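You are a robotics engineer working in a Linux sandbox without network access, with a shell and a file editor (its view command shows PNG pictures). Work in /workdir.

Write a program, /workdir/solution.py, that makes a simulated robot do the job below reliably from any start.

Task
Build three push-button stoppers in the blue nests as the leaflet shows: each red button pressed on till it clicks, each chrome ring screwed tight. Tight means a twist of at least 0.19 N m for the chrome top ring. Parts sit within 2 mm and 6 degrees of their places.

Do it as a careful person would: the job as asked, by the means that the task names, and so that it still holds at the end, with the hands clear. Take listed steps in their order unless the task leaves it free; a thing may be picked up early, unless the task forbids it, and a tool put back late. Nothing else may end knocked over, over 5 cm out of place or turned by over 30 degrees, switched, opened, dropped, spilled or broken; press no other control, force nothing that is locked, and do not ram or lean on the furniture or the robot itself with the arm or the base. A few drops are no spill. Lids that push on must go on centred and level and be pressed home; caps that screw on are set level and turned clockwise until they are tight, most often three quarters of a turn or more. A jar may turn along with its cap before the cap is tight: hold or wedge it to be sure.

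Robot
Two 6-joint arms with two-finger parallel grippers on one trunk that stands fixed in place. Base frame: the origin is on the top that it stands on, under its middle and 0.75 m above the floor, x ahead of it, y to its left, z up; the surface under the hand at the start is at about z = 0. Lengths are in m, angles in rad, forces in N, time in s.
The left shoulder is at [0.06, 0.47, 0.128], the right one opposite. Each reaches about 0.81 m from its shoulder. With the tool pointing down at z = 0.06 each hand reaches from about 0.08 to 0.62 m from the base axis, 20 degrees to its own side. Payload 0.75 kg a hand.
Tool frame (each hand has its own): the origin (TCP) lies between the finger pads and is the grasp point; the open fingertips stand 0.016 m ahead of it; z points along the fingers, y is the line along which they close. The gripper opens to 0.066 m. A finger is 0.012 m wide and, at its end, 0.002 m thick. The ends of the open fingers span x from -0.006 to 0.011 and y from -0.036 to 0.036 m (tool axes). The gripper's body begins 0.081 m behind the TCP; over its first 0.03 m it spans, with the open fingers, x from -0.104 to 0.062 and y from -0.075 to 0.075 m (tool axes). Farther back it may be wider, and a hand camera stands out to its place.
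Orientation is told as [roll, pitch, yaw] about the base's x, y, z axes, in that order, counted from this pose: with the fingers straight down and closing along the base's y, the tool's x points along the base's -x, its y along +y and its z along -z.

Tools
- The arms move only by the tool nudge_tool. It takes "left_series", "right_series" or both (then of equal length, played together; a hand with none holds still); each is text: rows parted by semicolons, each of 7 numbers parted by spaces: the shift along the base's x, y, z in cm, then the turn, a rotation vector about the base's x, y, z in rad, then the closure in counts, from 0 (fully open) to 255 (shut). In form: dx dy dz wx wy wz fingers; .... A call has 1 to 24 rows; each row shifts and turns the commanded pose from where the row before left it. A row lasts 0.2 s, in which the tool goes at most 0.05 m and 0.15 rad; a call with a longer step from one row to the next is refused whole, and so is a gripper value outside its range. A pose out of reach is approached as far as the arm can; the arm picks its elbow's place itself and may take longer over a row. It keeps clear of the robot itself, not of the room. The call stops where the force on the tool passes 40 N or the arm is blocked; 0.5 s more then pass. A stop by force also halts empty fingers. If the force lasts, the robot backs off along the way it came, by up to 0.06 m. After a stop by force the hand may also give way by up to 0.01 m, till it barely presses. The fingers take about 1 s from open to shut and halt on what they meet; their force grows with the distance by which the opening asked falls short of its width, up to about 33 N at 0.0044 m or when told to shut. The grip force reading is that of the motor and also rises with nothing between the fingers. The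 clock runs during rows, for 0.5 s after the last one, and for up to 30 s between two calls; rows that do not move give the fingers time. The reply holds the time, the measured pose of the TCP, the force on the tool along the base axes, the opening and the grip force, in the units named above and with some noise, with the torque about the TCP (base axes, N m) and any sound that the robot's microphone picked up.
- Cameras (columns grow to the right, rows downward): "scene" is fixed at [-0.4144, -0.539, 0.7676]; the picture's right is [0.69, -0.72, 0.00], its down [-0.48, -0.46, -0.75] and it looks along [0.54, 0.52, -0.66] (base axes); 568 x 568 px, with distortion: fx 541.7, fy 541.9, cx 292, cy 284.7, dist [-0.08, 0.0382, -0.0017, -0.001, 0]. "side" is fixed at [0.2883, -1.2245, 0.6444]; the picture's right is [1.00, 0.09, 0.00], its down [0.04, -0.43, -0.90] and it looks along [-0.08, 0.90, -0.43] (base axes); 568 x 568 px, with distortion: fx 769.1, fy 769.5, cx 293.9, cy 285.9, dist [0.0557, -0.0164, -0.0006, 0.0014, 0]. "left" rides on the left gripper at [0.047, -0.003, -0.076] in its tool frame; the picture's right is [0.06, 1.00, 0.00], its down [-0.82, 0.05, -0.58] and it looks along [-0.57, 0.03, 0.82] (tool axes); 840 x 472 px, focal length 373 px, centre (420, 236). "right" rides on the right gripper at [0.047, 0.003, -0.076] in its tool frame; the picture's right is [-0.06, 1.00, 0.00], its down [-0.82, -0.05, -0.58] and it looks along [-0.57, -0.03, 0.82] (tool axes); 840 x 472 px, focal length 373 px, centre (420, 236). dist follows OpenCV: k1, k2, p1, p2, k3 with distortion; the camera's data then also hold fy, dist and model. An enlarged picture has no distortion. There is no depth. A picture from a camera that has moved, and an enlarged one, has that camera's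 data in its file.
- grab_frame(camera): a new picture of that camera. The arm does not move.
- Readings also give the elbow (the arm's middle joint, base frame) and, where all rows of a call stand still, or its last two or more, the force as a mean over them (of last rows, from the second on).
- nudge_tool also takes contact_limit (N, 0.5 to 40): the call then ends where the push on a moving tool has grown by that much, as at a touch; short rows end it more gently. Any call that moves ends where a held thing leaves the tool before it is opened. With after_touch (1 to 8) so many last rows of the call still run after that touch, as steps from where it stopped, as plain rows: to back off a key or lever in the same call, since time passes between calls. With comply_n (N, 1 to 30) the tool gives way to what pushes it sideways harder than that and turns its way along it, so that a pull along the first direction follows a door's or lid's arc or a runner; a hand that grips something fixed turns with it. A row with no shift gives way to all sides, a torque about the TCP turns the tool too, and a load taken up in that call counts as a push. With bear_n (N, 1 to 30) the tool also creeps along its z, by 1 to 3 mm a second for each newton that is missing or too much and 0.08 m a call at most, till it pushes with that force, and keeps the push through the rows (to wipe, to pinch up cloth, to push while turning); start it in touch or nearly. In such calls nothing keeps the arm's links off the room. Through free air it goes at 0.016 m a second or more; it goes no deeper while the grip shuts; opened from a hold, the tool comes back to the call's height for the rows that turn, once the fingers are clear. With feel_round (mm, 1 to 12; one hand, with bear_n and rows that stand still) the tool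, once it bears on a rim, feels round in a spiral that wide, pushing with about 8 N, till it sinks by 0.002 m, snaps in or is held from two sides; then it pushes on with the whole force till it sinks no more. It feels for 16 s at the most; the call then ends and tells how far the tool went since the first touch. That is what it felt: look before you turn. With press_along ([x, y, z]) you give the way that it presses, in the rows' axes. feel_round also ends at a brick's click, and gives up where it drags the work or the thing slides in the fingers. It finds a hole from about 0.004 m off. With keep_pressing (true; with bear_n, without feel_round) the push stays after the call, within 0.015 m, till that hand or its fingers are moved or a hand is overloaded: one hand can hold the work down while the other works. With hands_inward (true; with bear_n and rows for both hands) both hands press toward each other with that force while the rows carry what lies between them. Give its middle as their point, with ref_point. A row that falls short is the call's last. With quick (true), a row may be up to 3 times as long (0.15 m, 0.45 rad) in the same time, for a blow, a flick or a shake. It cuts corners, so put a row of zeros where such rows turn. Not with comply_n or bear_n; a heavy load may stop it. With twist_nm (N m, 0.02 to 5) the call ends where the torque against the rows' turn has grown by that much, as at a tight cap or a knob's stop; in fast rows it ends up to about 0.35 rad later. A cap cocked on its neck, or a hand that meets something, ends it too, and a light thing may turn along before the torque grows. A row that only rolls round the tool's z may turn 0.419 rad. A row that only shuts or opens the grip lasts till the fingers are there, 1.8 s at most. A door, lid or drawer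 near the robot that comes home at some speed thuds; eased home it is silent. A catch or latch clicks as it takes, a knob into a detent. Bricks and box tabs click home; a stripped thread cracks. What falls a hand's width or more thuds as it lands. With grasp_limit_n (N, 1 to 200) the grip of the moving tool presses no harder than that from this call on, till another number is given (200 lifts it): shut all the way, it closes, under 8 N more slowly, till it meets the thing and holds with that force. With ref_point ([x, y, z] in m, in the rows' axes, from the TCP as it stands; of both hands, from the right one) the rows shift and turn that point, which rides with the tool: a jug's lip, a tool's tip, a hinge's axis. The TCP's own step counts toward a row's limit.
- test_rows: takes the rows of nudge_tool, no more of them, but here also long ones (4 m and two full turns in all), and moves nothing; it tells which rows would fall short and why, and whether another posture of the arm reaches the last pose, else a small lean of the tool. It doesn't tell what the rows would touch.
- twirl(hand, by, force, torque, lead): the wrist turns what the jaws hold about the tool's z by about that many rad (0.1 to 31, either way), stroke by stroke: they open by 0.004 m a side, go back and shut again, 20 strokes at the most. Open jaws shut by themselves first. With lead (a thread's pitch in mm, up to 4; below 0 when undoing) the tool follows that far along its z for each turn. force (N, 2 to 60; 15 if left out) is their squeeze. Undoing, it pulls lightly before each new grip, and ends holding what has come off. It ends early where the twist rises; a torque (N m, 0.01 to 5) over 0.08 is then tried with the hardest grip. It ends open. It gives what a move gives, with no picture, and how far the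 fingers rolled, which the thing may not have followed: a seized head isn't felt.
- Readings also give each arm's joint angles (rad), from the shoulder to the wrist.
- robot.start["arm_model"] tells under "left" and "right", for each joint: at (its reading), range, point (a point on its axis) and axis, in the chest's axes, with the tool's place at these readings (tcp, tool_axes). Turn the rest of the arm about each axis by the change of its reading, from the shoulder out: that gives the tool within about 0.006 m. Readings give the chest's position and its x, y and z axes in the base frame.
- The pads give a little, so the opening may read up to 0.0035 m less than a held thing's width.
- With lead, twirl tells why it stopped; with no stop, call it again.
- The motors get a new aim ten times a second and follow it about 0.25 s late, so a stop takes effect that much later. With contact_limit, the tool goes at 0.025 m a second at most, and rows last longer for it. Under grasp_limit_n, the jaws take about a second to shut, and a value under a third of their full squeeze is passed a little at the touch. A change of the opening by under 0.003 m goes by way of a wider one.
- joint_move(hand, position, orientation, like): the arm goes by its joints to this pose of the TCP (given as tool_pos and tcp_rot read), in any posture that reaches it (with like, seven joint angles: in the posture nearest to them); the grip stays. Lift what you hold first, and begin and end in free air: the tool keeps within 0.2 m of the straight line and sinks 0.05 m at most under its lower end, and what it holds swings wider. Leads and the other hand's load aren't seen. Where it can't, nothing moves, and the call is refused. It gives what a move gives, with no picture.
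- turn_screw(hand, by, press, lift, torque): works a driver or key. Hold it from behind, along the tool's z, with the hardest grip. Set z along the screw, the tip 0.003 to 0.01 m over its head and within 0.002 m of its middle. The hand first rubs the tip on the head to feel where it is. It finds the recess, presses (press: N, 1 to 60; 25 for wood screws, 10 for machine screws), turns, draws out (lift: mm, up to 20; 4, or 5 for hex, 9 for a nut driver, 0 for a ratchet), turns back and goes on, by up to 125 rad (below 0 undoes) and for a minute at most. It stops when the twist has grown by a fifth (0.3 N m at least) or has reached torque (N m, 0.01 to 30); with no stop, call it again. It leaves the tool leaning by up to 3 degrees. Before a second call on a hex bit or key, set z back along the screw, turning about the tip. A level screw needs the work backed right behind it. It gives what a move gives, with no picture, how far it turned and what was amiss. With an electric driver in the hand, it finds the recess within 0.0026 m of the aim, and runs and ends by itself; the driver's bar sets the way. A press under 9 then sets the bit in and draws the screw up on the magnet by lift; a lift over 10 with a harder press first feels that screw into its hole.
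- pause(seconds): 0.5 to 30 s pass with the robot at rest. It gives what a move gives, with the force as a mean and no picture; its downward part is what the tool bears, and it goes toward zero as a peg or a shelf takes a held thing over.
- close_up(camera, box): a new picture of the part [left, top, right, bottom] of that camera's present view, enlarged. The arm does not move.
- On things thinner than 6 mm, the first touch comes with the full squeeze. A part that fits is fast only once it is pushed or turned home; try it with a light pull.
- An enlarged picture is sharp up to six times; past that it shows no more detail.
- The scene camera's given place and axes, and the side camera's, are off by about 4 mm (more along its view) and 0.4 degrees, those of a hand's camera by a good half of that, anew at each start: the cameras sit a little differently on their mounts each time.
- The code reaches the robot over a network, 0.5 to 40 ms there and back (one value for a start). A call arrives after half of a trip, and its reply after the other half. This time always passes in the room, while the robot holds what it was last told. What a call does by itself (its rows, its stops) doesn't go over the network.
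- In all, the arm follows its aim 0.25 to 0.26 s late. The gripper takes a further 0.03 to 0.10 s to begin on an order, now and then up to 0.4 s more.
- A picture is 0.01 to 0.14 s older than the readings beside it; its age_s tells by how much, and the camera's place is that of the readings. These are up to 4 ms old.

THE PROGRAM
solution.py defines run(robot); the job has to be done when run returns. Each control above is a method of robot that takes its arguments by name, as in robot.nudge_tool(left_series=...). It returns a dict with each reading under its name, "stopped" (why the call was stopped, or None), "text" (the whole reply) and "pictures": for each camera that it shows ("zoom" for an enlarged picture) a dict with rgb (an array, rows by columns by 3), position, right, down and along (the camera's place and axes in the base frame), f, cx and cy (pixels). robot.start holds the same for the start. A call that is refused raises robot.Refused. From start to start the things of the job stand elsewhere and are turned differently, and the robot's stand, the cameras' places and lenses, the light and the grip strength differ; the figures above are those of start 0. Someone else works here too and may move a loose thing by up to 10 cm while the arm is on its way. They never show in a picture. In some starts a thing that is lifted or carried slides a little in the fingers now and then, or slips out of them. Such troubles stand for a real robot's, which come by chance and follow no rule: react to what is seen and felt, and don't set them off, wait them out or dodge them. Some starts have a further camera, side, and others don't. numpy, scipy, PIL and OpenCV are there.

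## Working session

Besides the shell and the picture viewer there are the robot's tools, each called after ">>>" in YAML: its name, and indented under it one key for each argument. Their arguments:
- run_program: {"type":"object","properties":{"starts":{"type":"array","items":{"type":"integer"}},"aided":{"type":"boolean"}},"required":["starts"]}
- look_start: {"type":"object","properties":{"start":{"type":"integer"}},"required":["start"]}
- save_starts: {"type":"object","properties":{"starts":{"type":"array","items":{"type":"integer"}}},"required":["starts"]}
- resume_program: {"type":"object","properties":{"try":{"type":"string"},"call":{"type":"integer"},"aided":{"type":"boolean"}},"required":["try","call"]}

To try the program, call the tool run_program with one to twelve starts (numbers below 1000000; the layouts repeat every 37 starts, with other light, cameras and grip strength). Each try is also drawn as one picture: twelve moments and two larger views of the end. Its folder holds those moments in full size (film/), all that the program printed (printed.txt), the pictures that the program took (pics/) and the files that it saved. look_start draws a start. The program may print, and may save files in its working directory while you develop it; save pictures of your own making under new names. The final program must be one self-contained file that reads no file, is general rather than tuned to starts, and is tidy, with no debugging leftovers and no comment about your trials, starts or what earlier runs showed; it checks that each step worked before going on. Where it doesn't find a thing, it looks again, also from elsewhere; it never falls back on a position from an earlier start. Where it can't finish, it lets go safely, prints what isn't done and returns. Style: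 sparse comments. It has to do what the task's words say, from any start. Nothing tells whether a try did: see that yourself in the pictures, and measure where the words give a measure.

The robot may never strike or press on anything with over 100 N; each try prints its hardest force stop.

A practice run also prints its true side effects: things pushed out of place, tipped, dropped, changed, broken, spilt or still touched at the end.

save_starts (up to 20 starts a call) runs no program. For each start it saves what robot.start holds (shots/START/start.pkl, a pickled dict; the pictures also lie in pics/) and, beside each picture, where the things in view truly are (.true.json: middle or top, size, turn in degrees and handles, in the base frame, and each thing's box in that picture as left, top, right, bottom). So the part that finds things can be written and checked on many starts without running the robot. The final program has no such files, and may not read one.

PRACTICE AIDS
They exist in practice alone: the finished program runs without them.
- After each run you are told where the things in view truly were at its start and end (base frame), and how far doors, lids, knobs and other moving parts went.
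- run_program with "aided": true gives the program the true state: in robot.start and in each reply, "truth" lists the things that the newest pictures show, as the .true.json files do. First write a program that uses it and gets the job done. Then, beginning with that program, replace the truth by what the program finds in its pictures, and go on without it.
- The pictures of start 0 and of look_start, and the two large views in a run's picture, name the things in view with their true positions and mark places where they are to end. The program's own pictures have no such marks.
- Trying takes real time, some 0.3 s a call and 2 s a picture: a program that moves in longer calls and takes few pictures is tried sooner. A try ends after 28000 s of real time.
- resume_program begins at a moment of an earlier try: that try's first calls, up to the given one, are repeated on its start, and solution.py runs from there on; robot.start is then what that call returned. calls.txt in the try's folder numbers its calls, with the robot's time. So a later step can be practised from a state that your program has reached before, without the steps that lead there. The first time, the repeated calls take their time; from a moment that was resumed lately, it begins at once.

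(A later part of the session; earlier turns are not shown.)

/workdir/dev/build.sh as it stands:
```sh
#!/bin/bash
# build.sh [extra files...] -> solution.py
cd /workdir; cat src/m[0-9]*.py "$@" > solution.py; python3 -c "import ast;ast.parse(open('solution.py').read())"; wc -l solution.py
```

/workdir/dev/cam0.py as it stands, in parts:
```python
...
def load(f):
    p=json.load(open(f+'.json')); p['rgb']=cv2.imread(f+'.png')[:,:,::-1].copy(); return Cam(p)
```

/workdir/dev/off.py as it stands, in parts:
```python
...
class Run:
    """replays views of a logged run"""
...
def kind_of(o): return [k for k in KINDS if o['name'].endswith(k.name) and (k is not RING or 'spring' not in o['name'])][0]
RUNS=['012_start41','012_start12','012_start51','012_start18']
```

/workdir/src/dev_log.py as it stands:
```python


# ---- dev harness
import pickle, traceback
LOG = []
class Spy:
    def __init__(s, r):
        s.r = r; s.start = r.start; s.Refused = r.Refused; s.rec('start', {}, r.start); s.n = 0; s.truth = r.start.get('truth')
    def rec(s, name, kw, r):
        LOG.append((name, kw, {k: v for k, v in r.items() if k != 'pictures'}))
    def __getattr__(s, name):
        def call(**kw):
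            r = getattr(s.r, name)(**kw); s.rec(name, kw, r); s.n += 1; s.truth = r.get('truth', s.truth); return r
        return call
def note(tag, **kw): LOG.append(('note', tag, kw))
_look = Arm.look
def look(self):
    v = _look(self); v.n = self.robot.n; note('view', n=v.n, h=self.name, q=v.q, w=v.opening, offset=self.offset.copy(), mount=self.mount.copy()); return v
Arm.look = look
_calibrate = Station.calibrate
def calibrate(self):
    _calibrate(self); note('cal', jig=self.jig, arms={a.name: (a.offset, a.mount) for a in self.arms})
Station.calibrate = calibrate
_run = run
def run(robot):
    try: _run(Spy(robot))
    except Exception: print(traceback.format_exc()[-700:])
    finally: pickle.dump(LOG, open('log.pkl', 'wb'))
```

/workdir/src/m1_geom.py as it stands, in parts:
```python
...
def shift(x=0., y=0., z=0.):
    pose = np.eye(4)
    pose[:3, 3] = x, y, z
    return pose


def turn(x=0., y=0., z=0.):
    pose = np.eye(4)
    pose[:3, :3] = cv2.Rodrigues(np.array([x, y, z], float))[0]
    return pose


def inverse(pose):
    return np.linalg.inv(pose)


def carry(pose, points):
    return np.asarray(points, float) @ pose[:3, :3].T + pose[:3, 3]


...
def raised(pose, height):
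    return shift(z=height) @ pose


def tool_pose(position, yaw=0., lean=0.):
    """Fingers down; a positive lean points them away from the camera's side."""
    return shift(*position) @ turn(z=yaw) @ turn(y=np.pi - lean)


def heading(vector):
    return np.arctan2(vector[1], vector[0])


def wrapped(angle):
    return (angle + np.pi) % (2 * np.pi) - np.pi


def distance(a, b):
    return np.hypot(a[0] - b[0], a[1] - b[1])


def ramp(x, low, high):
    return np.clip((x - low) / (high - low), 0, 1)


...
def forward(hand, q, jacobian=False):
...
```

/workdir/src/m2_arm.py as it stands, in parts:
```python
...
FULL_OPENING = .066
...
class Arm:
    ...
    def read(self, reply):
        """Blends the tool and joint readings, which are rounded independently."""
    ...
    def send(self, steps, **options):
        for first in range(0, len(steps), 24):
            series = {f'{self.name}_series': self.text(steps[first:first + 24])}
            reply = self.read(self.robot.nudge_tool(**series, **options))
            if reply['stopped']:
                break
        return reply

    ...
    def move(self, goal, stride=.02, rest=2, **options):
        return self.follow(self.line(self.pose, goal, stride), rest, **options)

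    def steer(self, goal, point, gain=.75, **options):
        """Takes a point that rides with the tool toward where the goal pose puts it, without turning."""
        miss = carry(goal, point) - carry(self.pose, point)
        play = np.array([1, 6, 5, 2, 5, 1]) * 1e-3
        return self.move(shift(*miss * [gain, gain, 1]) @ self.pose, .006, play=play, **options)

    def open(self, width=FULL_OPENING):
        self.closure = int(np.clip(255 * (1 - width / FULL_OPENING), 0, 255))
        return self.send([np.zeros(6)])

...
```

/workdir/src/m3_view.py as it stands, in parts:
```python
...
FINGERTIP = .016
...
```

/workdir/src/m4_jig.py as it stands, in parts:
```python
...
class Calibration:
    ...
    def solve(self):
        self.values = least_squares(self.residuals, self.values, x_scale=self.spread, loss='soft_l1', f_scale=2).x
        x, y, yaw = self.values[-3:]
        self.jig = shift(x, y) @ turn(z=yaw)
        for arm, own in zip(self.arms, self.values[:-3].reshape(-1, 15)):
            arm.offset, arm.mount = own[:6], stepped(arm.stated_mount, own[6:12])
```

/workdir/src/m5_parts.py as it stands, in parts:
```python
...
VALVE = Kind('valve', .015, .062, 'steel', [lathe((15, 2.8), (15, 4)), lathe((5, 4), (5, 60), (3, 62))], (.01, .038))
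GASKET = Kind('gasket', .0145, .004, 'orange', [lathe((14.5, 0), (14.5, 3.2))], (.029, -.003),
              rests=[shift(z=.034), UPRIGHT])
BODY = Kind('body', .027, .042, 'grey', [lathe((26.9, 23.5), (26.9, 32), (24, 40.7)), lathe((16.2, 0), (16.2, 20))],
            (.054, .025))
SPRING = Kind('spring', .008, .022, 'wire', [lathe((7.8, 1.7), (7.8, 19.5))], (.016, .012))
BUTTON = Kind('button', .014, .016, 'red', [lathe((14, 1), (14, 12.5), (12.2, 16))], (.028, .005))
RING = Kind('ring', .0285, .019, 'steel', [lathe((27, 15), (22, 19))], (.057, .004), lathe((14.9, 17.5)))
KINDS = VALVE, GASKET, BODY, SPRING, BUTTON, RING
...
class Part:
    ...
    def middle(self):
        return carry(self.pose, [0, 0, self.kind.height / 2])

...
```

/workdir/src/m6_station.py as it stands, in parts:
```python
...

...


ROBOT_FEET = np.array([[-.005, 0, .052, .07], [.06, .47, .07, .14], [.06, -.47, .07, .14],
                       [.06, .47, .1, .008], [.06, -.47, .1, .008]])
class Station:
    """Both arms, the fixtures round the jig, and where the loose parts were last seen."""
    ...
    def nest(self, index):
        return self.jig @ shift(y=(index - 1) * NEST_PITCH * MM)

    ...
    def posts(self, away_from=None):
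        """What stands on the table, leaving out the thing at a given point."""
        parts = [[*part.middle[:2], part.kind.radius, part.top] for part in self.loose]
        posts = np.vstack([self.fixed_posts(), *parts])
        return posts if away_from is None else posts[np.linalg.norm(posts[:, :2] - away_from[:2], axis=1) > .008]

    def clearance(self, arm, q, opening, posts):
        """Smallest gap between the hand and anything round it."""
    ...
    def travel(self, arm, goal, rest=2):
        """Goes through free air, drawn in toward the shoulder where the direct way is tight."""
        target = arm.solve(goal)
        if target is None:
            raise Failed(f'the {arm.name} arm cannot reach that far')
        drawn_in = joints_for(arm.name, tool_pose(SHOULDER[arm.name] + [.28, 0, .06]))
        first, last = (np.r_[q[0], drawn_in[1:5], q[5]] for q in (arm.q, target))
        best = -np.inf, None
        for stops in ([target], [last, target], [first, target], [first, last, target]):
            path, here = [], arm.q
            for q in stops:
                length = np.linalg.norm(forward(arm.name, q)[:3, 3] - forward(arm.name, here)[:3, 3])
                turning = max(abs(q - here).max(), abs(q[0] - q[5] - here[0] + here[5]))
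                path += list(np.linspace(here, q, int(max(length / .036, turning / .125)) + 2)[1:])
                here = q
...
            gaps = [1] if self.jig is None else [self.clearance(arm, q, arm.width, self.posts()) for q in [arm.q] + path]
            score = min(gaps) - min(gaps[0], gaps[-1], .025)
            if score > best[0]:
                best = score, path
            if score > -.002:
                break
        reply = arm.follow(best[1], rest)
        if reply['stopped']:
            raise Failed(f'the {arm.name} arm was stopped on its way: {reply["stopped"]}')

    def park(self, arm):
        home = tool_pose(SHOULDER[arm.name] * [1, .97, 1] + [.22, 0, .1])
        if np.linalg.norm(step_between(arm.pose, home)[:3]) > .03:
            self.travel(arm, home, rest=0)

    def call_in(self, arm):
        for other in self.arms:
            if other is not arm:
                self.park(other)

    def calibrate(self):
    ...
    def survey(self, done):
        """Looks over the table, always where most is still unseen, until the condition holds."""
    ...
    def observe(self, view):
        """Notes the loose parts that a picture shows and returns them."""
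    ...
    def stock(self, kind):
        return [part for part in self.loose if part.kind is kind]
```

View /workdir/v/m.png

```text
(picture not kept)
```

```bash
cd /workdir && python3 - <<'E'
p='src/m6_station.py'; s=open(p).read()
s=s.replace("""            gaps = [1] if self.jig is None""","""            path = [kept_above(arm, q, min(arm.pose[2, 3], goal[2, 3])) for q in path]
            gaps = [1] if self.jig is None""")
s=s.replace("""ROBOT_FEET = np""","""def kept_above(arm, q, height):
    pose = forward(arm.name, q + arm.offset)
    lifted = arm.solve(raised(pose, height - pose[2, 3])) if pose[2, 3] < height - .002 else None
    return q if lifted is None else lifted


ROBOT_FEET = np""")
open(p,'w').write(s)
E
cat > src/t_asm.py <<'E'

PAD = np.array([.002, 0, .012])
SEAT = {VALVE: .008, GASKET: .037, BODY: .012, SPRING: .044, BUTTON: .060, RING: .046}
ENTRY = {VALVE: .032, GASKET: .070, BODY: .070, SPRING: .070, BUTTON: .070, RING: .082}
YAWS = np.radians(np.arange(-180, 180, 15))

def grasp_pose(kind, pose, yaw, lean):
    point = carry(pose, [0, 0, kind.grip[1] + FINGERTIP - PAD[2]])
    return tool_pose(point, yaw, lean) @ shift(*-PAD * [kind is not RING, 1, 1])

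def gape(kind): return min(FULL_OPENING, kind.grip[0] + .03)

def hover_height(kind): return .088 + max(kind.grip[1], 0) + FINGERTIP

def at_height(pose, z): return raised(pose, z - pose[2, 3])

def strain(S, arm, pose, top, opening, posts):
    q, high = arm.solve(pose), arm.solve(at_height(pose, top))
    if q is None or high is None: return np.inf
    gap = S.clearance(arm, q, opening, posts)
    if gap < .001 or S.clearance(arm, high, opening, posts) < .008: return np.inf
    return 4 * ramp(-high[2], -1.2, -.5) + 3 * ramp(-gap, -.012, 0) + 2 * ramp(abs(q[5]), 2.4, 2.9) + .15 * abs(q[5]) + 2 * ramp(q[2], 2.5, 2.95)

def plan(S, part, target):
    kind, best = part.kind, (np.inf, None)
    near, far = S.posts(part.middle), S.posts(target[:3, 3])
    for arm in S.arms:
        for lean in (0, .25, -.25, .5, -.5):
            picks = [strain(S, arm, grasp_pose(kind, part.pose, y, lean), hover_height(kind), gape(kind), near) for y in YAWS]
            if kind is BODY:
                lug = heading(part.pose[:, 0])
                for y, c in zip(YAWS, picks):
                    off = abs(wrapped(y + np.pi - lug))
                    if c < np.inf and abs(np.sin(off)) < .72:
                        y2 = y + heading(target[:, 0]) - lug
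                        c += 4 * abs(lean) + abs(np.sin(off)) + (off > 2) + strain(S, arm, grasp_pose(kind, target, y2, lean), hover_height(kind), FULL_OPENING, far)
                        if c < best[0]: best = c, (arm, y, y2, lean)
            elif min(picks) < np.inf:
                puts = [strain(S, arm, grasp_pose(kind, target, y, lean), hover_height(kind), kind.grip[0] + .01, far) for y in YAWS]
                c = min(picks) + min(puts) + (12 if kind is RING else 4) * abs(lean)
                if c < best[0]: best = c, (arm, YAWS[np.argmin(picks)], YAWS[np.argmin(puts)], lean)
    return best

def nearest(seen, kind, point, reach):
    c = [p for p in seen if p.kind is kind and distance(p.middle, point) < reach]
    return min(c, key=lambda p: distance(p.middle, point), default=None)

def pick(S, part, arm, yaw, lean):
    kind = part.kind
    S.call_in(arm)
    arm.closure = int(255 * (1 - gape(kind) / FULL_OPENING))
    S.travel(arm, at_height(grasp_pose(kind, part.pose, yaw, lean), hover_height(kind)))
    for k in range(2):
        v = arm.look(); note('hover', kind=kind.name)
        p = nearest(S.observe(v), kind, part.middle, .02)
        if p is None:
            if k: break
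            S.loose.remove(part); return None
        goal = grasp_pose(kind, p.pose, yaw, lean); pose = p.pose
        low = at_height(goal, p.top + .008 + FINGERTIP)
        if k == 0: arm.move(low)
    arm.steer(raised(goal, (low[2, 3] - goal[2, 3]) * .7), PAD)
    arm.steer(raised(goal, .004), PAD)
    arm.steer(goal, PAD)
    miss = carry(goal, PAD) - carry(arm.pose, PAD)
    before = arm.pose
    r = arm.open(0)
    held = inverse(arm.pose) @ pose
    note('grip', kind=kind.name, held=held, miss=miss, width=arm.width, tool=arm.pose, before=before)
    arm.look(); note('gripped', kind=kind.name, held=held)
    S.loose.remove(part)
    arm.move(raised(arm.pose, .015), .005, rest=0)
    arm.move(at_height(arm.pose, hover_height(kind)))
    arm.look(); note('inhand', kind=kind.name, held=held)
    print(kind.name, arm.name[0], 'lean', lean, 'miss', (miss * 1e3).round(1), 'w', arm.width, end=' ')
    if arm.width < kind.grip[0] - .005:
        arm.open(); print('lost'); return None
    held[1, 3] -= (carry(held, [0, 0, kind.grip[1] + .004]))[1]
    return held

def put(S, kind, arm, held, target, yaw, lean, index):
    foot = held[:3, 3]
    goal = grasp_pose(kind, target, yaw, lean)
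    if kind is BODY: goal = turn(z=wrapped(heading(target[:, 0]) - heading((goal @ held)[:, 0]))) @ goal
    goal = shift(*target[:3, 3] - carry(goal, foot)) @ goal
    hover = at_height(goal, hover_height(kind))
    back = np.array([-np.cos(yaw), -np.sin(yaw), 0]) * (.02 + kind.radius)
    try:
        S.travel(arm, shift(*back) @ hover); arm.look(); note('aside', kind=kind.name, held=held, index=index)
        arm.move(hover)
    except Failed: S.travel(arm, hover)
    arm.look(); note('over', kind=kind.name, held=held, index=index)
    z = lambda: carry(arm.pose, foot)[2]
    go = lambda h: arm.steer(raised(goal, h - target[2, 3]), foot)
    for h in (.011, .006, .002):
        if ENTRY[kind] + h < z() - .002: go(ENTRY[kind] + h)
    miss = target[:3, 3] - carry(arm.pose, foot)
    arm.look(); note('entry', kind=kind.name, held=held, index=index)
    end = SEAT[kind] - {VALVE: .003, BODY: .004, BUTTON: .006, RING: .008}.get(kind, 0)
    zs = []; over = 0
    for h in np.linspace(ENTRY[kind], end, int((ENTRY[kind] - end) / .006) + 2)[1:]:
        r = go(h); zs.append(round(z() * 1e3, 1)); note('down', h=h, z=z(), f=r[arm.name + '_contact_force'])
        over = z() - h
        if over > .003: break
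    print('at', (miss[:2] * 1e3).round(1), 'z', zs[-3:], end=' ')
    arm.look(); note('seated', kind=kind.name, held=held, index=index)
    if kind is BUTTON:
        for n in (10, 20, 30):
            r = arm.send([np.zeros(6)] * 5, bear_n=n, press_along=[0, 0, -1]); note('press', n=n, z=z()); print(n, round(z() * 1e3, 1), 'click' in r['text'], end=' ')
            if 'click' in r['text']: break
    if kind is RING and lean == 0:
        for k in range(3):
            r = arm.read(S.robot.twirl(hand=arm.name, by=12, force=20, torque=.25, lead=2)); note('twirl', z=z()); print(round(z() * 1e3, 1), r['text'][:0], end=' ')
            if r['stopped'] or 'tight' in r['text'] or 'rose' in r['text']: break
    arm.open(kind.grip[0] + .008)
    arm.move(raised(arm.pose, .02), .007, rest=0)
    arm.closure = 0
    arm.move(at_height(goal, .115))
    arm.look(); note('after', kind=kind.name, index=index)
    print()

def run(robot):
    S = Station(robot)
    S.calibrate()
    S.survey(lambda: all(sum(p.quality > .5 for p in S.stock(k)) >= 3 for k in KINDS))
    for kind in KINDS:
        todo = [0, 1, 2]
        for attempt in range(7):
            if not todo: break
            if len(S.stock(kind)) < len(todo):
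                S.unseen[:] = True; S.survey(lambda: len(S.stock(kind)) >= len(todo))
            parts = sorted(sorted(S.stock(kind), key=lambda p: -p.quality)[:len(todo)], key=lambda p: p.middle[1])
            if not parts: break
            part, index = parts[0], todo[0]
            target = S.nest(index) @ shift(z=SEAT[kind]) @ turn(z=np.pi)
            cost, way = plan(S, part, target)
            if way is None: print('no plan', kind.name, part.middle.round(2), index); S.loose.remove(part); todo.pop(0); continue
            arm, y1, y2, lean = way
            held = pick(S, part, arm, y1, lean)
            if held is None: continue
            put(S, kind, arm, held, target, y2, lean, index); todo.pop(0)
    for arm in S.arms: S.park(arm)
E
dev/build.sh src/t_asm.py src/dev_log.py
cat > dev/pl.py <<'E'
from off import *
import time
exec(open('/workdir/src/t_asm.py').read())
for r in RUNS:
    R=Run(r); S=R.S
    S.loose=[Part(kind_of(o),shift(*o['centre'][:2],o['foot_top_z'][0])@turn(z=np.radians(o['yaw']-90)),1) for o in R.truth.values()]
    print(r,S.jig[:2,3]*1000)
    for kind in KINDS:
        for i,p in enumerate(sorted(S.stock(kind),key=lambda p:p.middle[1])):
            t=time.time(); c,w=plan(S,p,S.nest(i)@shift(z=SEAT[kind])@turn(z=np.pi))
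            print('  ',kind.name,p.middle[:2]*1000,i,round(c,1),w and (w[0].name,round(np.degrees(w[1])),round(np.degrees(w[2])),w[3]),round(time.time()-t,2))
E
cd dev && python3 pl.py
```

```text
1019 solution.py
012_start41 [328.2  69.8]
   valve [430. 281.] 0 2.5 ('left', -75, 165, -0.5) 0.83
   valve [428. 376.] 1 0.1 ('left', -15, 0, 0) 0.97
   valve [323. 545.] 2 0.1 ('left', 15, 0, 0) 0.64
   gasket [365. 280.] 0 3.2 ('left', -30, -165, -0.25) 0.31
   gasket [365. 350.] 1 1.0 ('left', -15, -150, 0) 0.72
   gasket [365. 420.] 2 1.0 ('left', -15, -15, 0) 0.59
   body [190.  83.] 0 2.6 ('right', 45, 375, 0.5) 0.5
   body [234. 250.] 1 1.9 ('left', -135, 38, 0) 0.26
   body [440. 531.] 2 1.5 ('left', 15, 37, 0) 0.25
   spring [ 426. -375.] 0 1.1 ('right', 15, 30, 0.25) 0.34
   spring [ 573. -215.] 1 3.3 ('right', -105, -150, -0.5) 0.14
   spring [193. -61.] 2 1.1 ('left', -75, -30, 0.25) 0.52
   button [ 292. -142.] 0 1.0 ('right', 60, 60, 0.25) 0.39
   button [470.  -7.] 1 2.4 ('right', 45, 60, 0.5) 0.2
   ring [ 140. -343.] 0 2.3 ('right', 60, 30, 0) 0.32
   ring [ 208. -155.] 1 6.7 ('right', 60, 45, 0.25) 0.35
012_start12 [322.7  20.8]
   valve [401. 126.] 0 3.9 ('left', 45, 150, -0.5) 0.52
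   valve [137. 159.] 1 1.3 ('left', -75, 165, -0.25) 0.85
   valve [488. 420.] 2 0.1 ('left', 0, 0, 0) 0.42
   gasket [365. 230.] 0 5.5 ('left', -45, 0, 0.5) 0.27
   gasket [365. 300.] 1 1.7 ('left', -30, -150, 0) 0.35
   gasket [365. 370.] 2 1.0 ('left', -15, -150, 0) 0.36
   body [448.  24.] 0 5.4 ('right', 45, -200, 0.5) 0.11
   body [466. 310.] 1 2.9 ('left', 90, -34, 0) 0.26
   body [291. 488.] 2 1.2 ('left', 90, -28, 0) 0.28
   spring [ 223. -286.] 0 0.1 ('right', 45, 45, 0) 0.4
   spring [ 138. -283.] 1 1.9 ('right', -180, 45, 0.25) 0.33
   spring [ 292. -172.] 2 3.9 ('right', 60, 60, 0.5) 0.25
   button [ 304. -389.] 0 0.0 ('right', 15, 60, 0) 0.4
   button [ 495. -334.] 1 1.2 ('right', 15, 60, 0.25) 0.35
   ring [ 574. -161.] 0 inf None 0.05
   ring [180. -10.] 1 1.0 ('left', -75, -135, 0) 0.55
012_start51 [271.9  71.7]
   valve [170. 206.] 0 1.5 ('left', -75, 150, -0.25) 0.35
   valve [152. 262.] 1 0.2 ('left', -60, 0, 0) 0.8
   valve [511. 371.] 2 0.2 ('left', -15, 0, 0) 0.81
   gasket [315. 280.] 0 2.1 ('left', -30, -150, 0) 0.41
   gasket [315. 350.] 1 0.9 ('left', -30, -150, 0) 0.36
   gasket [315. 420.] 2 0.9 ('left', -15, -150, 0) 0.52
   body [399. 240.] 0 2.7 ('left', -90, -330, 0) 0.59
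   body [216. 411.] 1 2.3 ('left', -120, -323, 0) 0.46
   body [425. 415.] 2 1.5 ('left', -45, -324, 0) 0.45
   spring [  78. -352.] 0 2.2 ('right', 90, 165, -0.25) 0.26
   spring [ 310. -244.] 1 2.3 ('right', 45, 30, 0.5) 0.27
   spring [ 232. -131.] 2 3.0 ('left', -75, -30, 0.5) 0.32
   button [ 525. -195.] 0 1.6 ('right', -105, 165, -0.25) 0.56
   button [397.  62.] 1 1.0 ('left', -45, -60, 0.25) 0.43
   ring [ 177. -278.] 0 0.3 ('right', 60, 30, 0) 0.41
   ring [ 404. -239.] 1 5.6 ('right', 30, 45, 0.25) 0.31
012_start18 [328.4  14.9]
   valve [435. 384.] 0 4.0 ('left', -15, 150, -0.5) 0.57
   valve [500. 469.] 1 1.5 ('left', -30, 165, -0.25) 0.75
   valve [218. 474.] 2 0.8 ('left', 0, 0, 0) 0.83
   gasket [365. 230.] 0 5.9 ('left', -45, 150, -0.25) 0.49
   gasket [365. 300.] 1 2.1 ('left', -30, -150, 0) 0.7
   gasket [365. 370.] 2 1.0 ('left', -15, -150, 0) 0.73
   body [408.  52.] 0 inf None 0.22
   body [190. 100.] 1 3.3 ('left', 0, 34, 0) 0.28
   body [437. 212.] 2 1.1 ('left', -60, -27, 0) 0.22
   spring [ 280. -297.] 0 0.1 ('right', 30, 45, 0) 0.32
   spring [ 164. -237.] 1 1.7 ('right', 15, 45, 0.25) 0.28
   spring [ 364. -139.] 2 3.7 ('right', 45, 60, 0.5) 0.17
   button [ 304. -421.] 0 0.0 ('right', 15, 60, 0) 0.33
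   button [ 432. -217.] 1 1.1 ('right', 30, 60, 0.25) 0.29
   ring [ 507. -371.] 0 0.1 ('right', 15, 30, 0) 0.3
   ring [ 436. -129.] 1 3.1 ('right', 45, 135, 0) 0.26
```

```bash
cd /workdir && ls -la solution.py && ls runs | tail -3
```

```text
-rw-r--r-- 1 agent agent 47771 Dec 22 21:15 solution.py
012_start38
012_start41
012_start51
```

>>> run_program:
  starts: [0,51,1,2]
  aided: true

```text
start 0: the program ran to its end; ended at 795 s after 520 calls; force stops 0; side effects: none; picture: runs/013_start0/film.png
truly, at the start (base frame, m): white stopper valve middle [0.085, -0.021, 0.031], turned 144.0 degrees; orange valve gasket middle [0.265, 0.32, 0.036], turned -90.0 degrees; black stopper body middle [0.286, 0.462, 0.021], turned -46.0 degrees; small steel spring middle [0.499, -0.355, 0.011], turned -7.0 degrees; white stopper valve middle [0.082, 0.137, 0.031], turned 79.0 degrees; orange valve gasket middle [0.265, 0.25, 0.036], turned -90.0 degrees; black stopper body middle [-0.014, 0.164, 0.021], turned -70.0 degrees; small steel spring middle [0.338, -0.008, 0.011], turned 24.0 degrees; white stopper valve middle [0.389, 0.219, 0.031], turned -71.0 degrees; orange valve gasket middle [0.265, 0.18, 0.036], turned -90.0 degrees; black stopper body middle [0.302, 0.086, 0.021], turned -132.0 degrees; small steel spring middle [0.065, -0.075, 0.011], turned -24.0 degrees; red push button middle [0.089, -0.14, 0.008], turned 68.0 degrees; chrome top ring middle [0.34, -0.066, 0.01], turned 171.0 degrees; red push button middle [0.157, -0.226, 0.008], turned -167.0 degrees; chrome top ring middle [0.428, -0.355, 0.01], turned 9.0 degrees
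truly, at the end (base frame, m): white stopper valve middle [0.226, -0.116, 0.041], turned 20.0 degrees; orange valve gasket middle [0.225, -0.03, 0.016], turned -171.0 degrees; black stopper body middle [0.286, 0.462, 0.021], turned -46.0 degrees; small steel spring middle [0.226, -0.116, 0.029], turned 114.0 degrees; white stopper valve middle [0.225, -0.03, 0.041], turned -46.0 degrees; orange valve gasket middle [0.225, 0.055, 0.016], turned 163.0 degrees; black stopper body middle [-0.014, 0.164, 0.021], turned -70.0 degrees; small steel spring middle [0.225, 0.055, 0.029], turned 49.0 degrees; white stopper valve middle [0.225, 0.055, 0.041], turned -28.0 degrees; orange valve gasket middle [0.225, -0.116, 0.016], turned 113.0 degrees; black stopper body middle [0.302, 0.086, 0.021], turned -132.0 degrees; small steel spring middle [0.225, -0.029, 0.029], turned -77.0 degrees; red push button middle [0.225, 0.055, 0.07], turned 50.0 degrees; chrome top ring middle [0.34, -0.066, 0.01], turned 171.0 degrees; red push button middle [0.227, -0.116, 0.07], turned 171.0 degrees; chrome top ring middle [0.231, -0.12, 0.042], turned -99.0 degrees
valve r lean 0 miss [-0.1 -0.5  0.2] w 0.0082 at [-0.2 -0.4] z [np.float64(16.0), np.float64(10.0), np.float64(9.2)] 
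valve l lean -0.25 miss [-0.9 -0.2  0.3] w 0.0085 at [0.4 2.4] z [np.float64(16.9), np.float64(11.3), np.float64(11.1)] 
valve l lean 0 miss [-0.3 -0.6  0.2] w 0.0089 at [-0.3  0.5] z [np.float64(16.0), np.float64(10.7), np.float64(10.3)] 
gasket l lean -0.25 miss [ 0.1 -0.6  0.2] w 0.0273 at [ 0.1 -0.6] z [np.float64(49.3), np.float64(40.0), np.float64(39.3)] 
gasket l lean 0 miss [-0.3 -0.1  0.2] w 0.0284 at [1.2 0.2] z [np.float64(47.4), np.float64(42.7), np.float64(38.2)] 
gasket l lean 0 miss [-0.3  0.3 -0.6] w 0.0277 at [0.  0.4] z [np.float64(47.4), np.float64(43.0), np.float64(37.6)] 
spring r lean 0 miss [ 0.  -0.1  0. ] w 0.0154 at [ 0.8 -1.2] z [np.float64(54.5), np.float64(49.1), np.float64(44.5)] 
spring r lean 0 miss [-0.1 -0.3 -0.7] w 0.0153 at [-0.4 -0.3] z [np.float64(54.0), np.float64(49.8), np.float64(43.9)] 
spring l lean 0.25 miss [ 0.7 -0.2  0.1] w 0.0156 at [-0.1  0.4] z [np.float64(54.4), np.float64(49.3), np.float64(44.1)] 
button r lean 0 miss [-0.1  0.2 -0.3] w 0.0269 at [-0.2  0.2] z [np.float64(64.6), np.float64(61.6), np.float64(61.1)] 10 61.1 False 20 60.5 False 30 54.9 False 
button r lean 0 miss [-0.4  0.1 -0.2] w 0.0269 at [-0.3 -0. ] z [np.float64(64.0), np.float64(62.4)] 10 62.2 False 20 62.5 False 30 57.9 False 
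button r lean 0.25 miss [0.2 0.7 0.2] w 0.027 at [-0.5  0.3] z [np.float64(64.7), np.float64(62.6)] 10 61.6 False 20 61.8 False 30 58.4 False 
ring r lean 0 miss [-0.9  0.1 -0.2] w 0.0557 at [0.6 1.3] z [np.float64(48.6), np.float64(43.9), np.float64(37.9)] 43.1   line 1017, in run
    try: _run(Spy(robot))
         ~~~~^^^^^^^^^^^^
  File "solution.py", line 990, in run
    put(S, kind, arm, held, target, y2, lean, index); todo.pop(0)
    ~~~^^^^^^^^^^^^^^^^^^^^^^^^^^^^^^^^^^^^^^^^^^^^^
  File "solution.py", line 965, in put
    arm.move(raised(arm.pose, .02), .007, rest=0)
    ~~~~~~~~^^^^^^^^^^^^^^^^^^^^^^^^^^^^^^^^^^^^^
  File "solution.py", line 198, in move
    return self.follow(self.line(self.pose, goal, stride), rest, **options)
                       ~~~~~~~~~^^^^^^^^^^^^^^^^^^^^^^^^^
  File "solution.py", line 194, in line
    raise Failed(f'the {self.name} arm cannot reach that far')
<run_path>.Failed: the right arm cannot reach that far

start 51: the program ran to its end; ended at 1021 s after 665 calls; force stops 0; side effects: none; picture: runs/013_start51/film.png
truly, at the start (base frame, m): white stopper valve middle [0.511, 0.371, 0.031], turned -47.0 degrees; orange valve gasket middle [0.315, 0.42, 0.036], turned -90.0 degrees; black stopper body middle [0.399, 0.24, 0.021], turned 151.0 degrees; small steel spring middle [0.31, -0.244, 0.017], turned 101.0 degrees; white stopper valve middle [0.152, 0.262, 0.031], turned 70.0 degrees; orange valve gasket middle [0.315, 0.35, 0.036], turned -90.0 degrees; black stopper body middle [0.425, 0.415, 0.021], turned -170.0 degrees; small steel spring middle [0.078, -0.352, 0.011], turned -51.0 degrees; white stopper valve middle [0.17, 0.206, 0.031], turned -84.0 degrees; orange valve gasket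 middle [0.315, 0.28, 0.036], turned -90.0 degrees; black stopper body middle [0.216, 0.411, 0.021], turned 114.0 degrees; small steel spring middle [0.232, -0.131, 0.011], turned -2.0 degrees; red push button middle [0.397, 0.062, 0.008], turned 20.0 degrees; chrome top ring middle [0.177, -0.278, 0.01], turned -69.0 degrees; red push button middle [0.525, -0.195, 0.008], turned -32.0 degrees; chrome top ring middle [0.404, -0.239, 0.01], turned -78.0 degrees
truly, at the end (base frame, m): white stopper valve middle [0.275, 0.155, 0.041], turned -30.0 degrees; orange valve gasket middle [0.275, 0.155, 0.016], turned 146.0 degrees; black stopper body middle [0.271, -0.015, 0.039], turned -92.0 degrees; small steel spring middle [0.275, 0.07, 0.029], turned 88.0 degrees; white stopper valve middle [0.275, 0.07, 0.041], turned 148.0 degrees; orange valve gasket middle [0.275, 0.07, 0.016], turned 166.0 degrees; black stopper body middle [0.425, 0.415, 0.021], turned -170.0 degrees; white stopper valve middle [0.275, -0.015, 0.041], turned 139.0 degrees; orange valve gasket middle [0.275, -0.016, 0.016], turned 178.0 degrees; black stopper body middle [0.216, 0.411, 0.021], turned 114.0 degrees; small steel spring middle [0.275, 0.155, 0.029], turned 57.0 degrees; red push button middle [0.275, 0.155, 0.07], turned 8.0 degrees; chrome top ring middle [0.275, -0.016, 0.065], turned 144.0 degrees; red push button middle [0.275, 0.07, 0.07], turned -74.0 degrees; chrome top ring middle [0.404, -0.239, 0.01], turned -78.0 degrees; red push button middle [0.275, -0.015, 0.07], turned 159.0 degrees
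.8)] 
valve l lean 0 miss [-0.4  0.   0.2] w 0.0084 at [-0.1 -0.4] z [np.float64(17.0), np.float64(10.5), np.float64(9.1)] 
gasket l lean 0 miss [ 0.1 -0.4 -0.2] w 0.0279 at [ 0.5 -0.2] z [np.float64(47.8), np.float64(42.8), np.float64(36.6)] 
gasket l lean 0 miss [-0.1 -0.   0.3] w 0.0278 at [0.  0.2] z [np.float64(54.9), np.float64(55.1), np.float64(53.7)] 
gasket l lean 0 miss [-0.6  0.5  0. ] w 0.027 at [-0.1  0. ] z [np.float64(48.3), np.float64(42.5), np.float64(37.1)] 
body l lean 0 miss [-0.2  0.8 -0.2] w 0.0526 at [2.5 0.1] z [np.float64(23.7), np.float64(19.6), np.float64(17.0)] 
body l lean 0 miss [  1.6   0.2 -30.3] w 0.0 lost
body l lean 0 miss [  1.5   0.7 -30.2] w 0.0 lost
body l lean 0 miss [  0.5   0.3 -29.2] w 0.0003 lost
body l lean 0 miss [  1.3   1.4 -30.2] w 0.0 lost
body l lean 0 miss [  2.1   0.3 -30.2] w 0.0 lost
body l lean 0 miss [  1.   -0.4 -30.6] w 0.0 lost
spring r lean -0.25 miss [ 0.1  0.7 -0.5] w 0.0156 at [1.7 0.8] z [np.float64(71.3)] 
spring r lean 0.5 miss [ 0.4 -0.4 -0.8] w 0.0154 at [-2.1  0.3] z [np.float64(53.2), np.float64(49.0), np.float64(44.1)] 
spring l lean 0.5 miss [ 0.  -0.3 -0.4] w 0.0152 at [0.1 0.3] z [np.float64(53.9), np.float64(49.0), np.float64(44.2)] 
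button r lean 0 miss [ 0.7 -0.1 -0.6] w 0.027 at [0.1 0. ] z [np.float64(65.0), np.float64(62.6)] 10 62.3 False 20 61.9 False 30 55.3 False 
button r lean -0.5 miss [-1.4  0.7 -0.5] w 0.0265 at [-0.  -1.8] z [np.float64(67.6), np.float64(63.2)] 10 62.2 False 20 62.4 False 30 61.8 False 
button l lean 0.25 miss [-0.9 -0.2 -0.4] w 0.0266 at [-0.2 -0.4] z [np.float64(64.5), np.float64(62.2), np.float64(62.1)] 10 61.6 False 20 61.3 False 30 58.6 False 
ring r lean 0 miss [0.4 0.2 0. ] w 0.0554 at [0.5 0.1] z [np.float64(60.1), np.float64(56.4), np.float64(55.8)] 80.4   line 1017, in run
    try: _run(Spy(robot))
         ~~~~^^^^^^^^^^^^
  File "solution.py", line 990, in run
    put(S, kind, arm, held, target, y2, lean, index); todo.pop(0)
    ~~~^^^^^^^^^^^^^^^^^^^^^^^^^^^^^^^^^^^^^^^^^^^^^
  File "solution.py", line 965, in put
    arm.move(raised(arm.pose, .02), .007, rest=0)
    ~~~~~~~~^^^^^^^^^^^^^^^^^^^^^^^^^^^^^^^^^^^^^
  File "solution.py", line 198, in move
    return self.follow(self.line(self.pose, goal, stride), rest, **options)
                       ~~~~~~~~~^^^^^^^^^^^^^^^^^^^^^^^^^
  File "solution.py", line 194, in line
    raise Failed(f'the {self.name} arm cannot reach that far')
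<run_path>.Failed: the right arm cannot reach that far

start 1: the program ran to its end; ended at 828 s after 499 calls; force stops 0; side effects: none; picture: runs/013_start1/film.png
truly, at the start (base frame, m): white stopper valve middle [0.278, 0.446, 0.031], turned -67.0 degrees; orange valve gasket middle [0.315, 0.32, 0.036], turned -90.0 degrees; black stopper body middle [0.184, 0.261, 0.021], turned 69.0 degrees; small steel spring middle [0.311, -0.395, 0.017], turned -164.0 degrees; white stopper valve middle [0.091, 0.037, 0.031], turned 1.0 degrees; orange valve gasket middle [0.315, 0.25, 0.036], turned -90.0 degrees; black stopper body middle [0.407, 0.094, 0.021], turned -65.0 degrees; small steel spring middle [0.412, -0.019, 0.011], turned -179.0 degrees; white stopper valve middle [0.431, -0.085, 0.031], turned -116.0 degrees; orange valve gasket middle [0.315, 0.18, 0.036], turned -90.0 degrees; black stopper body middle [0.469, 0.309, 0.021], turned 134.0 degrees; small steel spring middle [0.12, -0.076, 0.011], turned 153.0 degrees; red push button middle [0.159, 0.047, 0.008], turned -164.0 degrees; chrome top ring middle [0.381, -0.44, 0.01], turned -120.0 degrees; red push button middle [0.345, -0.07, 0.008], turned -34.0 degrees; chrome top ring middle [0.435, -0.303, 0.01], turned -118.0 degrees
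truly, at the end (base frame, m): white stopper valve middle [0.275, 0.055, 0.041], turned -47.0 degrees; orange valve gasket middle [0.275, 0.055, 0.016], turned 149.0 degrees; black stopper body middle [0.184, 0.261, 0.021], turned 69.0 degrees; small steel spring middle [0.275, -0.119, 0.032], turned -134.0 degrees; white stopper valve middle [0.275, -0.029, 0.041], turned -62.0 degrees; orange valve gasket middle [0.315, 0.25, 0.036], turned -90.0 degrees; black stopper body middle [0.407, 0.094, 0.021], turned -65.0 degrees; small steel spring middle [0.412, -0.019, 0.011], turned -179.0 degrees; white stopper valve middle [0.277, -0.132, 0.041], turned -159.0 degrees; orange valve gasket middle [0.275, -0.03, 0.016], turned -180.0 degrees; black stopper body middle [0.469, 0.309, 0.021], turned 134.0 degrees; small steel spring middle [0.275, -0.03, 0.029], turned 120.0 degrees; red push button middle [0.275, 0.055, 0.07], turned -148.0 degrees; chrome top ring middle [0.275, -0.133, 0.036], turned 173.0 degrees; red push button middle [0.275, -0.029, 0.07], turned 24.0 degrees; chrome top ring middle [0.435, -0.303, 0.01], turned -118.0 degrees
valve r lean 0.25 miss [ 0.5  1.1 -1.2] w 0.0083 at [-0.2 -0.3] z [np.float64(16.0), np.float64(10.7), np.float64(10.4)] 
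valve r lean 0 miss [0.2 0.4 1.1] w 0.0089 at [-0.3 -0.5] z [np.float64(16.3), np.float64(10.2), np.float64(9.5)] 
valve l lean 0 miss [ 1.2  0.4 -0.7] w 0.0085 at [ 0.2 -0.3] z [np.float64(15.5), np.float64(10.7), np.float64(9.4)] 
no plan gasket [0.3  0.14 0.  ] 0
gasket l lean 0 miss [ 0.3 -0.3  0.3] w 0.0277 at [ 2.8 -2.1] z [np.float64(71.5)] 
gasket l lean 0 miss [-0.6 -1.  -0.1] w 0.0281 at [0.2 0.3] z [np.float64(47.2), np.float64(42.7), np.float64(37.7)] 
spring r lean 0 miss [ 0.9  0.2 -0.2] w 0.0154 at [0.3 0.4] z [np.float64(54.1), np.float64(49.2), np.float64(44.3)] 
spring r lean 0 miss [-0.3  0.   0.1] w 0.0154 at [ 0.4 -0.3] z [np.float64(54.6), np.float64(49.8), np.float64(43.3)] 
button r lean 0 miss [-0.4  0.3 -1. ] w 0.0272 at [2.5 2.6] z [np.float64(65.8), np.float64(62.6)] 10 62.4 False 20 59.5 False 30 45.2 False 
button r lean 0 miss [-1.1  1.7 -0.5] w 0.0265 at [-0.2  0. ] z [np.float64(64.8), np.float64(62.6)] 10 62.5 False 20 62.1 False 30 55.0 False 
button l lean 0 miss [-0.8 -0.7  0.3] w 0.0272 at [ 0.8 -0.4] z [np.float64(64.7), np.float64(63.1)] 10 63.1 False 20 59.7 False 30 47.3 False 
ring r lean 0 miss [ 0.2  0.6 -0.3] w 0.0554 at [-1.7 -1.6] z [np.float64(49.1), np.float64(44.0), np.float64(37.4)] 29.2   line 1017, in run
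    try: _run(Spy(robot))
         ~~~~^^^^^^^^^^^^
  File "solution.py", line 990, in run
    put(S, kind, arm, held, target, y2, lean, index); todo.pop(0)
    ~~~^^^^^^^^^^^^^^^^^^^^^^^^^^^^^^^^^^^^^^^^^^^^^
  File "solution.py", line 965, in put
    arm.move(raised(arm.pose, .02), .007, rest=0)
    ~~~~~~~~^^^^^^^^^^^^^^^^^^^^^^^^^^^^^^^^^^^^^
  File "solution.py", line 198, in move
    return self.follow(self.line(self.pose, goal, stride), rest, **options)
                       ~~~~~~~~~^^^^^^^^^^^^^^^^^^^^^^^^^
  File "solution.py", line 194, in line
    raise Failed(f'the {self.name} arm cannot reach that far')
<run_path>.Failed: the right arm cannot reach that far

start 2: the program ran to its end; ended at 885 s after 556 calls; force stops 1, the hardest at 40 N; side effects: none; picture: runs/013_start2/film.png
truly, at the start (base frame, m): white stopper valve middle [0.224, 0.453, 0.031], turned 172.0 degrees; orange valve gasket middle [0.365, 0.37, 0.036], turned -90.0 degrees; black stopper body middle [0.13, 0.1, 0.021], turned 37.0 degrees; small steel spring middle [0.46, 0.138, 0.011], turned 22.0 degrees; white stopper valve middle [0.442, 0.445, 0.031], turned 59.0 degrees; orange valve gasket middle [0.365, 0.3, 0.036], turned -90.0 degrees; black stopper body middle [0.235, 0.332, 0.021], turned -111.0 degrees; small steel spring middle [0.285, -0.159, 0.011], turned 170.0 degrees; white stopper valve middle [0.432, 0.086, 0.031], turned -170.0 degrees; orange valve gasket middle [0.365, 0.23, 0.036], turned -90.0 degrees; black stopper body middle [0.498, 0.356, 0.021], turned -15.0 degrees; small steel spring middle [0.254, -0.2, 0.011], turned 10.0 degrees; red push button middle [0.437, -0.139, 0.008], turned 141.0 degrees; chrome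 top ring middle [0.438, 0.022, 0.01], turned 84.0 degrees; red push button middle [0.362, -0.439, 0.008], turned 3.0 degrees; chrome top ring middle [0.11, -0.076, 0.01], turned 41.0 degrees
truly, at the end (base frame, m): white stopper valve middle [0.325, 0.105, 0.041], turned 174.0 degrees; orange valve gasket middle [0.325, 0.105, 0.016], turned 152.0 degrees; black stopper body middle [0.13, 0.1, 0.021], turned 37.0 degrees; small steel spring middle [0.469, 0.143, 0.011], turned -13.0 degrees; white stopper valve middle [0.325, 0.02, 0.041], turned -141.0 degrees; orange valve gasket middle [0.326, -0.065, 0.016], turned -54.0 degrees; black stopper body middle [0.235, 0.332, 0.021], turned -111.0 degrees; small steel spring middle [0.325, 0.106, 0.029], turned 117.0 degrees; white stopper valve middle [0.326, -0.065, 0.041], turned -107.0 degrees; orange valve gasket middle [0.278, -0.016, 0.012], turned -157.0 degrees; black stopper body middle [0.498, 0.356, 0.021], turned -15.0 degrees; small steel spring middle [0.325, -0.065, 0.029], turned 3.0 degrees; red push button middle [0.325, 0.105, 0.07], turned 164.0 degrees; chrome top ring middle [0.438, 0.022, 0.01], turned 84.0 degrees; red push button middle [0.326, -0.065, 0.07], turned 60.0 degrees; chrome top ring middle [0.11, -0.076, 0.01], turned 41.0 degrees
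valve l lean -0.5 miss [ 1.3 -2.2  2.5] w 0.0088 at [-3.4 -1.1] z [np.float64(22.3), np.float64(17.7), np.float64(17.2)] 
valve l lean -0.25 miss [0.4 0.1 0.6] w 0.0086 at [-1.  -0.4] z [np.float64(18.2), np.float64(11.5), np.float64(10.4)] 
valve l lean 0 miss [-0.2  0.9  0.9] w 0.0085 at [ 0.2 -0. ] z [np.float64(16.1), np.float64(10.4), np.float64(9.9)] 
gasket l lean 0.5 miss [0.6 0.4 0.9] w 0.0285 at [-0.3 -0.3] z [np.float64(65.8), np.float64(64.1)] 
gasket l lean 0 miss [ 0.1 -1.3  0.8] w 0.0272 at [0.6 0.1] z [np.float64(71.1)] 
gasket l lean 0 miss [-0.4  0.3 -0.2] w 0.0273 at [-0.4  1.4] z [np.float64(44.3), np.float64(44.5), np.float64(41.8)] 
spring r lean 0 miss [-0.2 -0.1  0.1] w 0.0154 at [-0.5  1.4] z [np.float64(55.1), np.float64(49.7), np.float64(43.2)] 
spring r lean 0.25 miss [-0.4 -0.1  0.4] w 0.0155 at [-1.3 -2.5] z [np.float64(73.8)] 
spring l lean 0 miss [ 0.2 -0.  -0.1] w 0.0157 at [ 1.  -1.4] z [np.float64(73.1)] 
button r lean 0 miss [-1.2 -0.6  0. ] w 0.0269 at [0.  0.9] z [np.float64(67.1), np.float64(61.9), np.float64(61.9)] 10 61.7 False 20 59.6 False 30 38.2 False 
button r lean 0.25 miss [1.8 0.3 0.1] w 0.0266 at [-0.6 -0.2] z [np.float64(64.5), np.float64(62.3), np.float64(62.2)] 10 62.2 False 20 62.1 False 30 57.7 False 
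button r lean 0.5 miss [ 0.3  0.3 -0.1] w 0.0271 at [ 0.1 -0.1] z [np.float64(64.6), np.float64(62.1), np.float64(62.1)] 10 62.1 False 20 61.6 False 30 46.1 False 
ring r lean 0 miss [-0.2 -0.2  0.3] w 0.0555 at [ 0.5 -1.2] z [np.float64(48.3), np.float64(42.7), np.float64(38.4)] 20.3   line 1017, in run
    try: _run(Spy(robot))
         ~~~~^^^^^^^^^^^^
  File "solution.py", line 990, in run
    put(S, kind, arm, held, target, y2, lean, index); todo.pop(0)
    ~~~^^^^^^^^^^^^^^^^^^^^^^^^^^^^^^^^^^^^^^^^^^^^^
  File "solution.py", line 965, in put
    arm.move(raised(arm.pose, .02), .007, rest=0)
    ~~~~~~~~^^^^^^^^^^^^^^^^^^^^^^^^^^^^^^^^^^^^^
  File "solution.py", line 198, in move
    return self.follow(self.line(self.pose, goal, stride), rest, **options)
                       ~~~~~~~~~^^^^^^^^^^^^^^^^^^^^^^^^^
  File "solution.py", line 194, in line
    raise Failed(f'the {self.name} arm cannot reach that far')
<run_path>.Failed: the right arm cannot reach that far
```

```bash
cd /workdir
cat > dev/lg.py <<'E'
import sys,pickle,numpy as np
np.set_printoptions(precision=4,suppress=True,linewidth=200)
log=pickle.load(open('/workdir/runs/'+sys.argv[1]+'/log.pkl','rb')); a,b=int(sys.argv[2]),int(sys.argv[3]); full=len(sys.argv)>4
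n=-1
for l in log:
    if l[0]!='note': n+=1
    if a<=n<=b:
        if l[0]=='note':
            if l[1]!='view': print('    note',l[1],{k:(np.round(v,4) if not isinstance(v,str) else v) for k,v in l[2].items() if not(isinstance(v,np.ndarray) and v.ndim==2)})
        elif l[0]!='grab_frame':
            r=l[2]; h='left' if 'left_series' in l[1] or l[1].get('hand')=='left' else 'right'
            kw={k:(v if not k.endswith('series') else f'{v.count(";")+1}r '+str(np.array([[float(x) for x in q.split()] for q in v.split(';')])[:,:3].sum(0).round(2))+' c'+v.split()[-1]) for k,v in l[1].items()}
            print(n,l[0][:5],kw,r['time_s'],r[h+'_tool_pos'],'F',r[h+'_contact_force'],'w',r[h+'_grip_width'],r['stopped'] or '')
            extra=[t for t in r['text'].split('\n') if not t.startswith(('left_','right_','time_s','chest'))]
            if full and extra: print('      ',' | '.join(extra)[:900])
E
python3 - <<'E'
import pickle,collections,re
for s in (0,51,1,2):
    log=pickle.load(open(f'/workdir/runs/013_start{s}/log.pkl','rb')); n=-1; C=collections.OrderedDict()
    for l in log:
        if l[0]!='note':
            n+=1
            for t in l[2].get('text','').split('\n'):
                if not t.startswith(('left_','right_','time_s','chest')): C.setdefault(re.sub(r'[-\d.]+','#',t)[:330],[]).append(n)
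    print(s)
    for k,v in C.items(): print('   ',len(v),v[:8],k)
E
```

```text
0
    189 [1, 20, 22, 24, 26, 28, 30, 32] right joints allow a turn about the tool's z of: [#, #]
    162 [2, 4, 6, 8, 10, 12, 13, 15] left joints allow a turn about the tool's z of: [#, #]
    168 [3, 5, 7, 9, 11, 14, 16, 18] taken
    3 [421, 452, 484] heard: snap
    1 [519] stopped: the force on the tool changed by as much as was asked; the commanded pose is now the measured one
    1 [519] fingers rolled: #
    1 [519] strokes: #
51
    157 [1, 21, 23, 25, 27, 29, 31, 33] right joints allow a turn about the tool's z of: [#, #]
    295 [2, 4, 6, 8, 10, 12, 14, 16] left joints allow a turn about the tool's z of: [#, #]
    212 [3, 5, 7, 9, 11, 13, 15, 17] taken
    24 [318, 320, 321, 322, 342, 344, 345, 346] left hand out of reach, approached as far as the arm can: row # (row #: the arm would meet the robot's body; short by # m and # rad)
    3 [562, 597, 627] heard: snap
    1 [664] stopped: the force on the tool changed by as much as was asked; the commanded pose is now the measured one
    1 [664] fingers rolled: #
    1 [664] strokes: #
1
    206 [1, 20, 22, 24, 26, 28, 30, 32] right joints allow a turn about the tool's z of: [#, #]
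    122 [2, 4, 6, 8, 10, 12, 13, 15] left joints allow a turn about the tool's z of: [#, #]
    170 [3, 5, 7, 9, 11, 14, 16, 18] taken
    3 [403, 430, 461] heard: snap
    1 [498] fingers rolled: #
    1 [498] strokes: #
    1 [498] stopped: the grip shut on nothing
2
    179 [1, 21, 23, 25, 27, 29, 31, 33] right joints allow a turn about the tool's z of: [#, #]
    182 [2, 4, 6, 8, 10, 12, 14, 16] left joints allow a turn about the tool's z of: [#, #]
    194 [3, 5, 7, 9, 11, 13, 15, 17] taken
    3 [457, 488, 519] heard: snap
    45 [494, 495, 496, 498, 500, 502, 503, 504] stops so far: #, the hardest at # N
    1 [494] stopped in row # (right hand): the force on the tool passed its limit at # N (the readings are from after the stop); the commanded pose is now the measured one
    1 [555] fingers rolled: #
    1 [555] strokes: #
    1 [555] stopped: the grip shut on nothing
```

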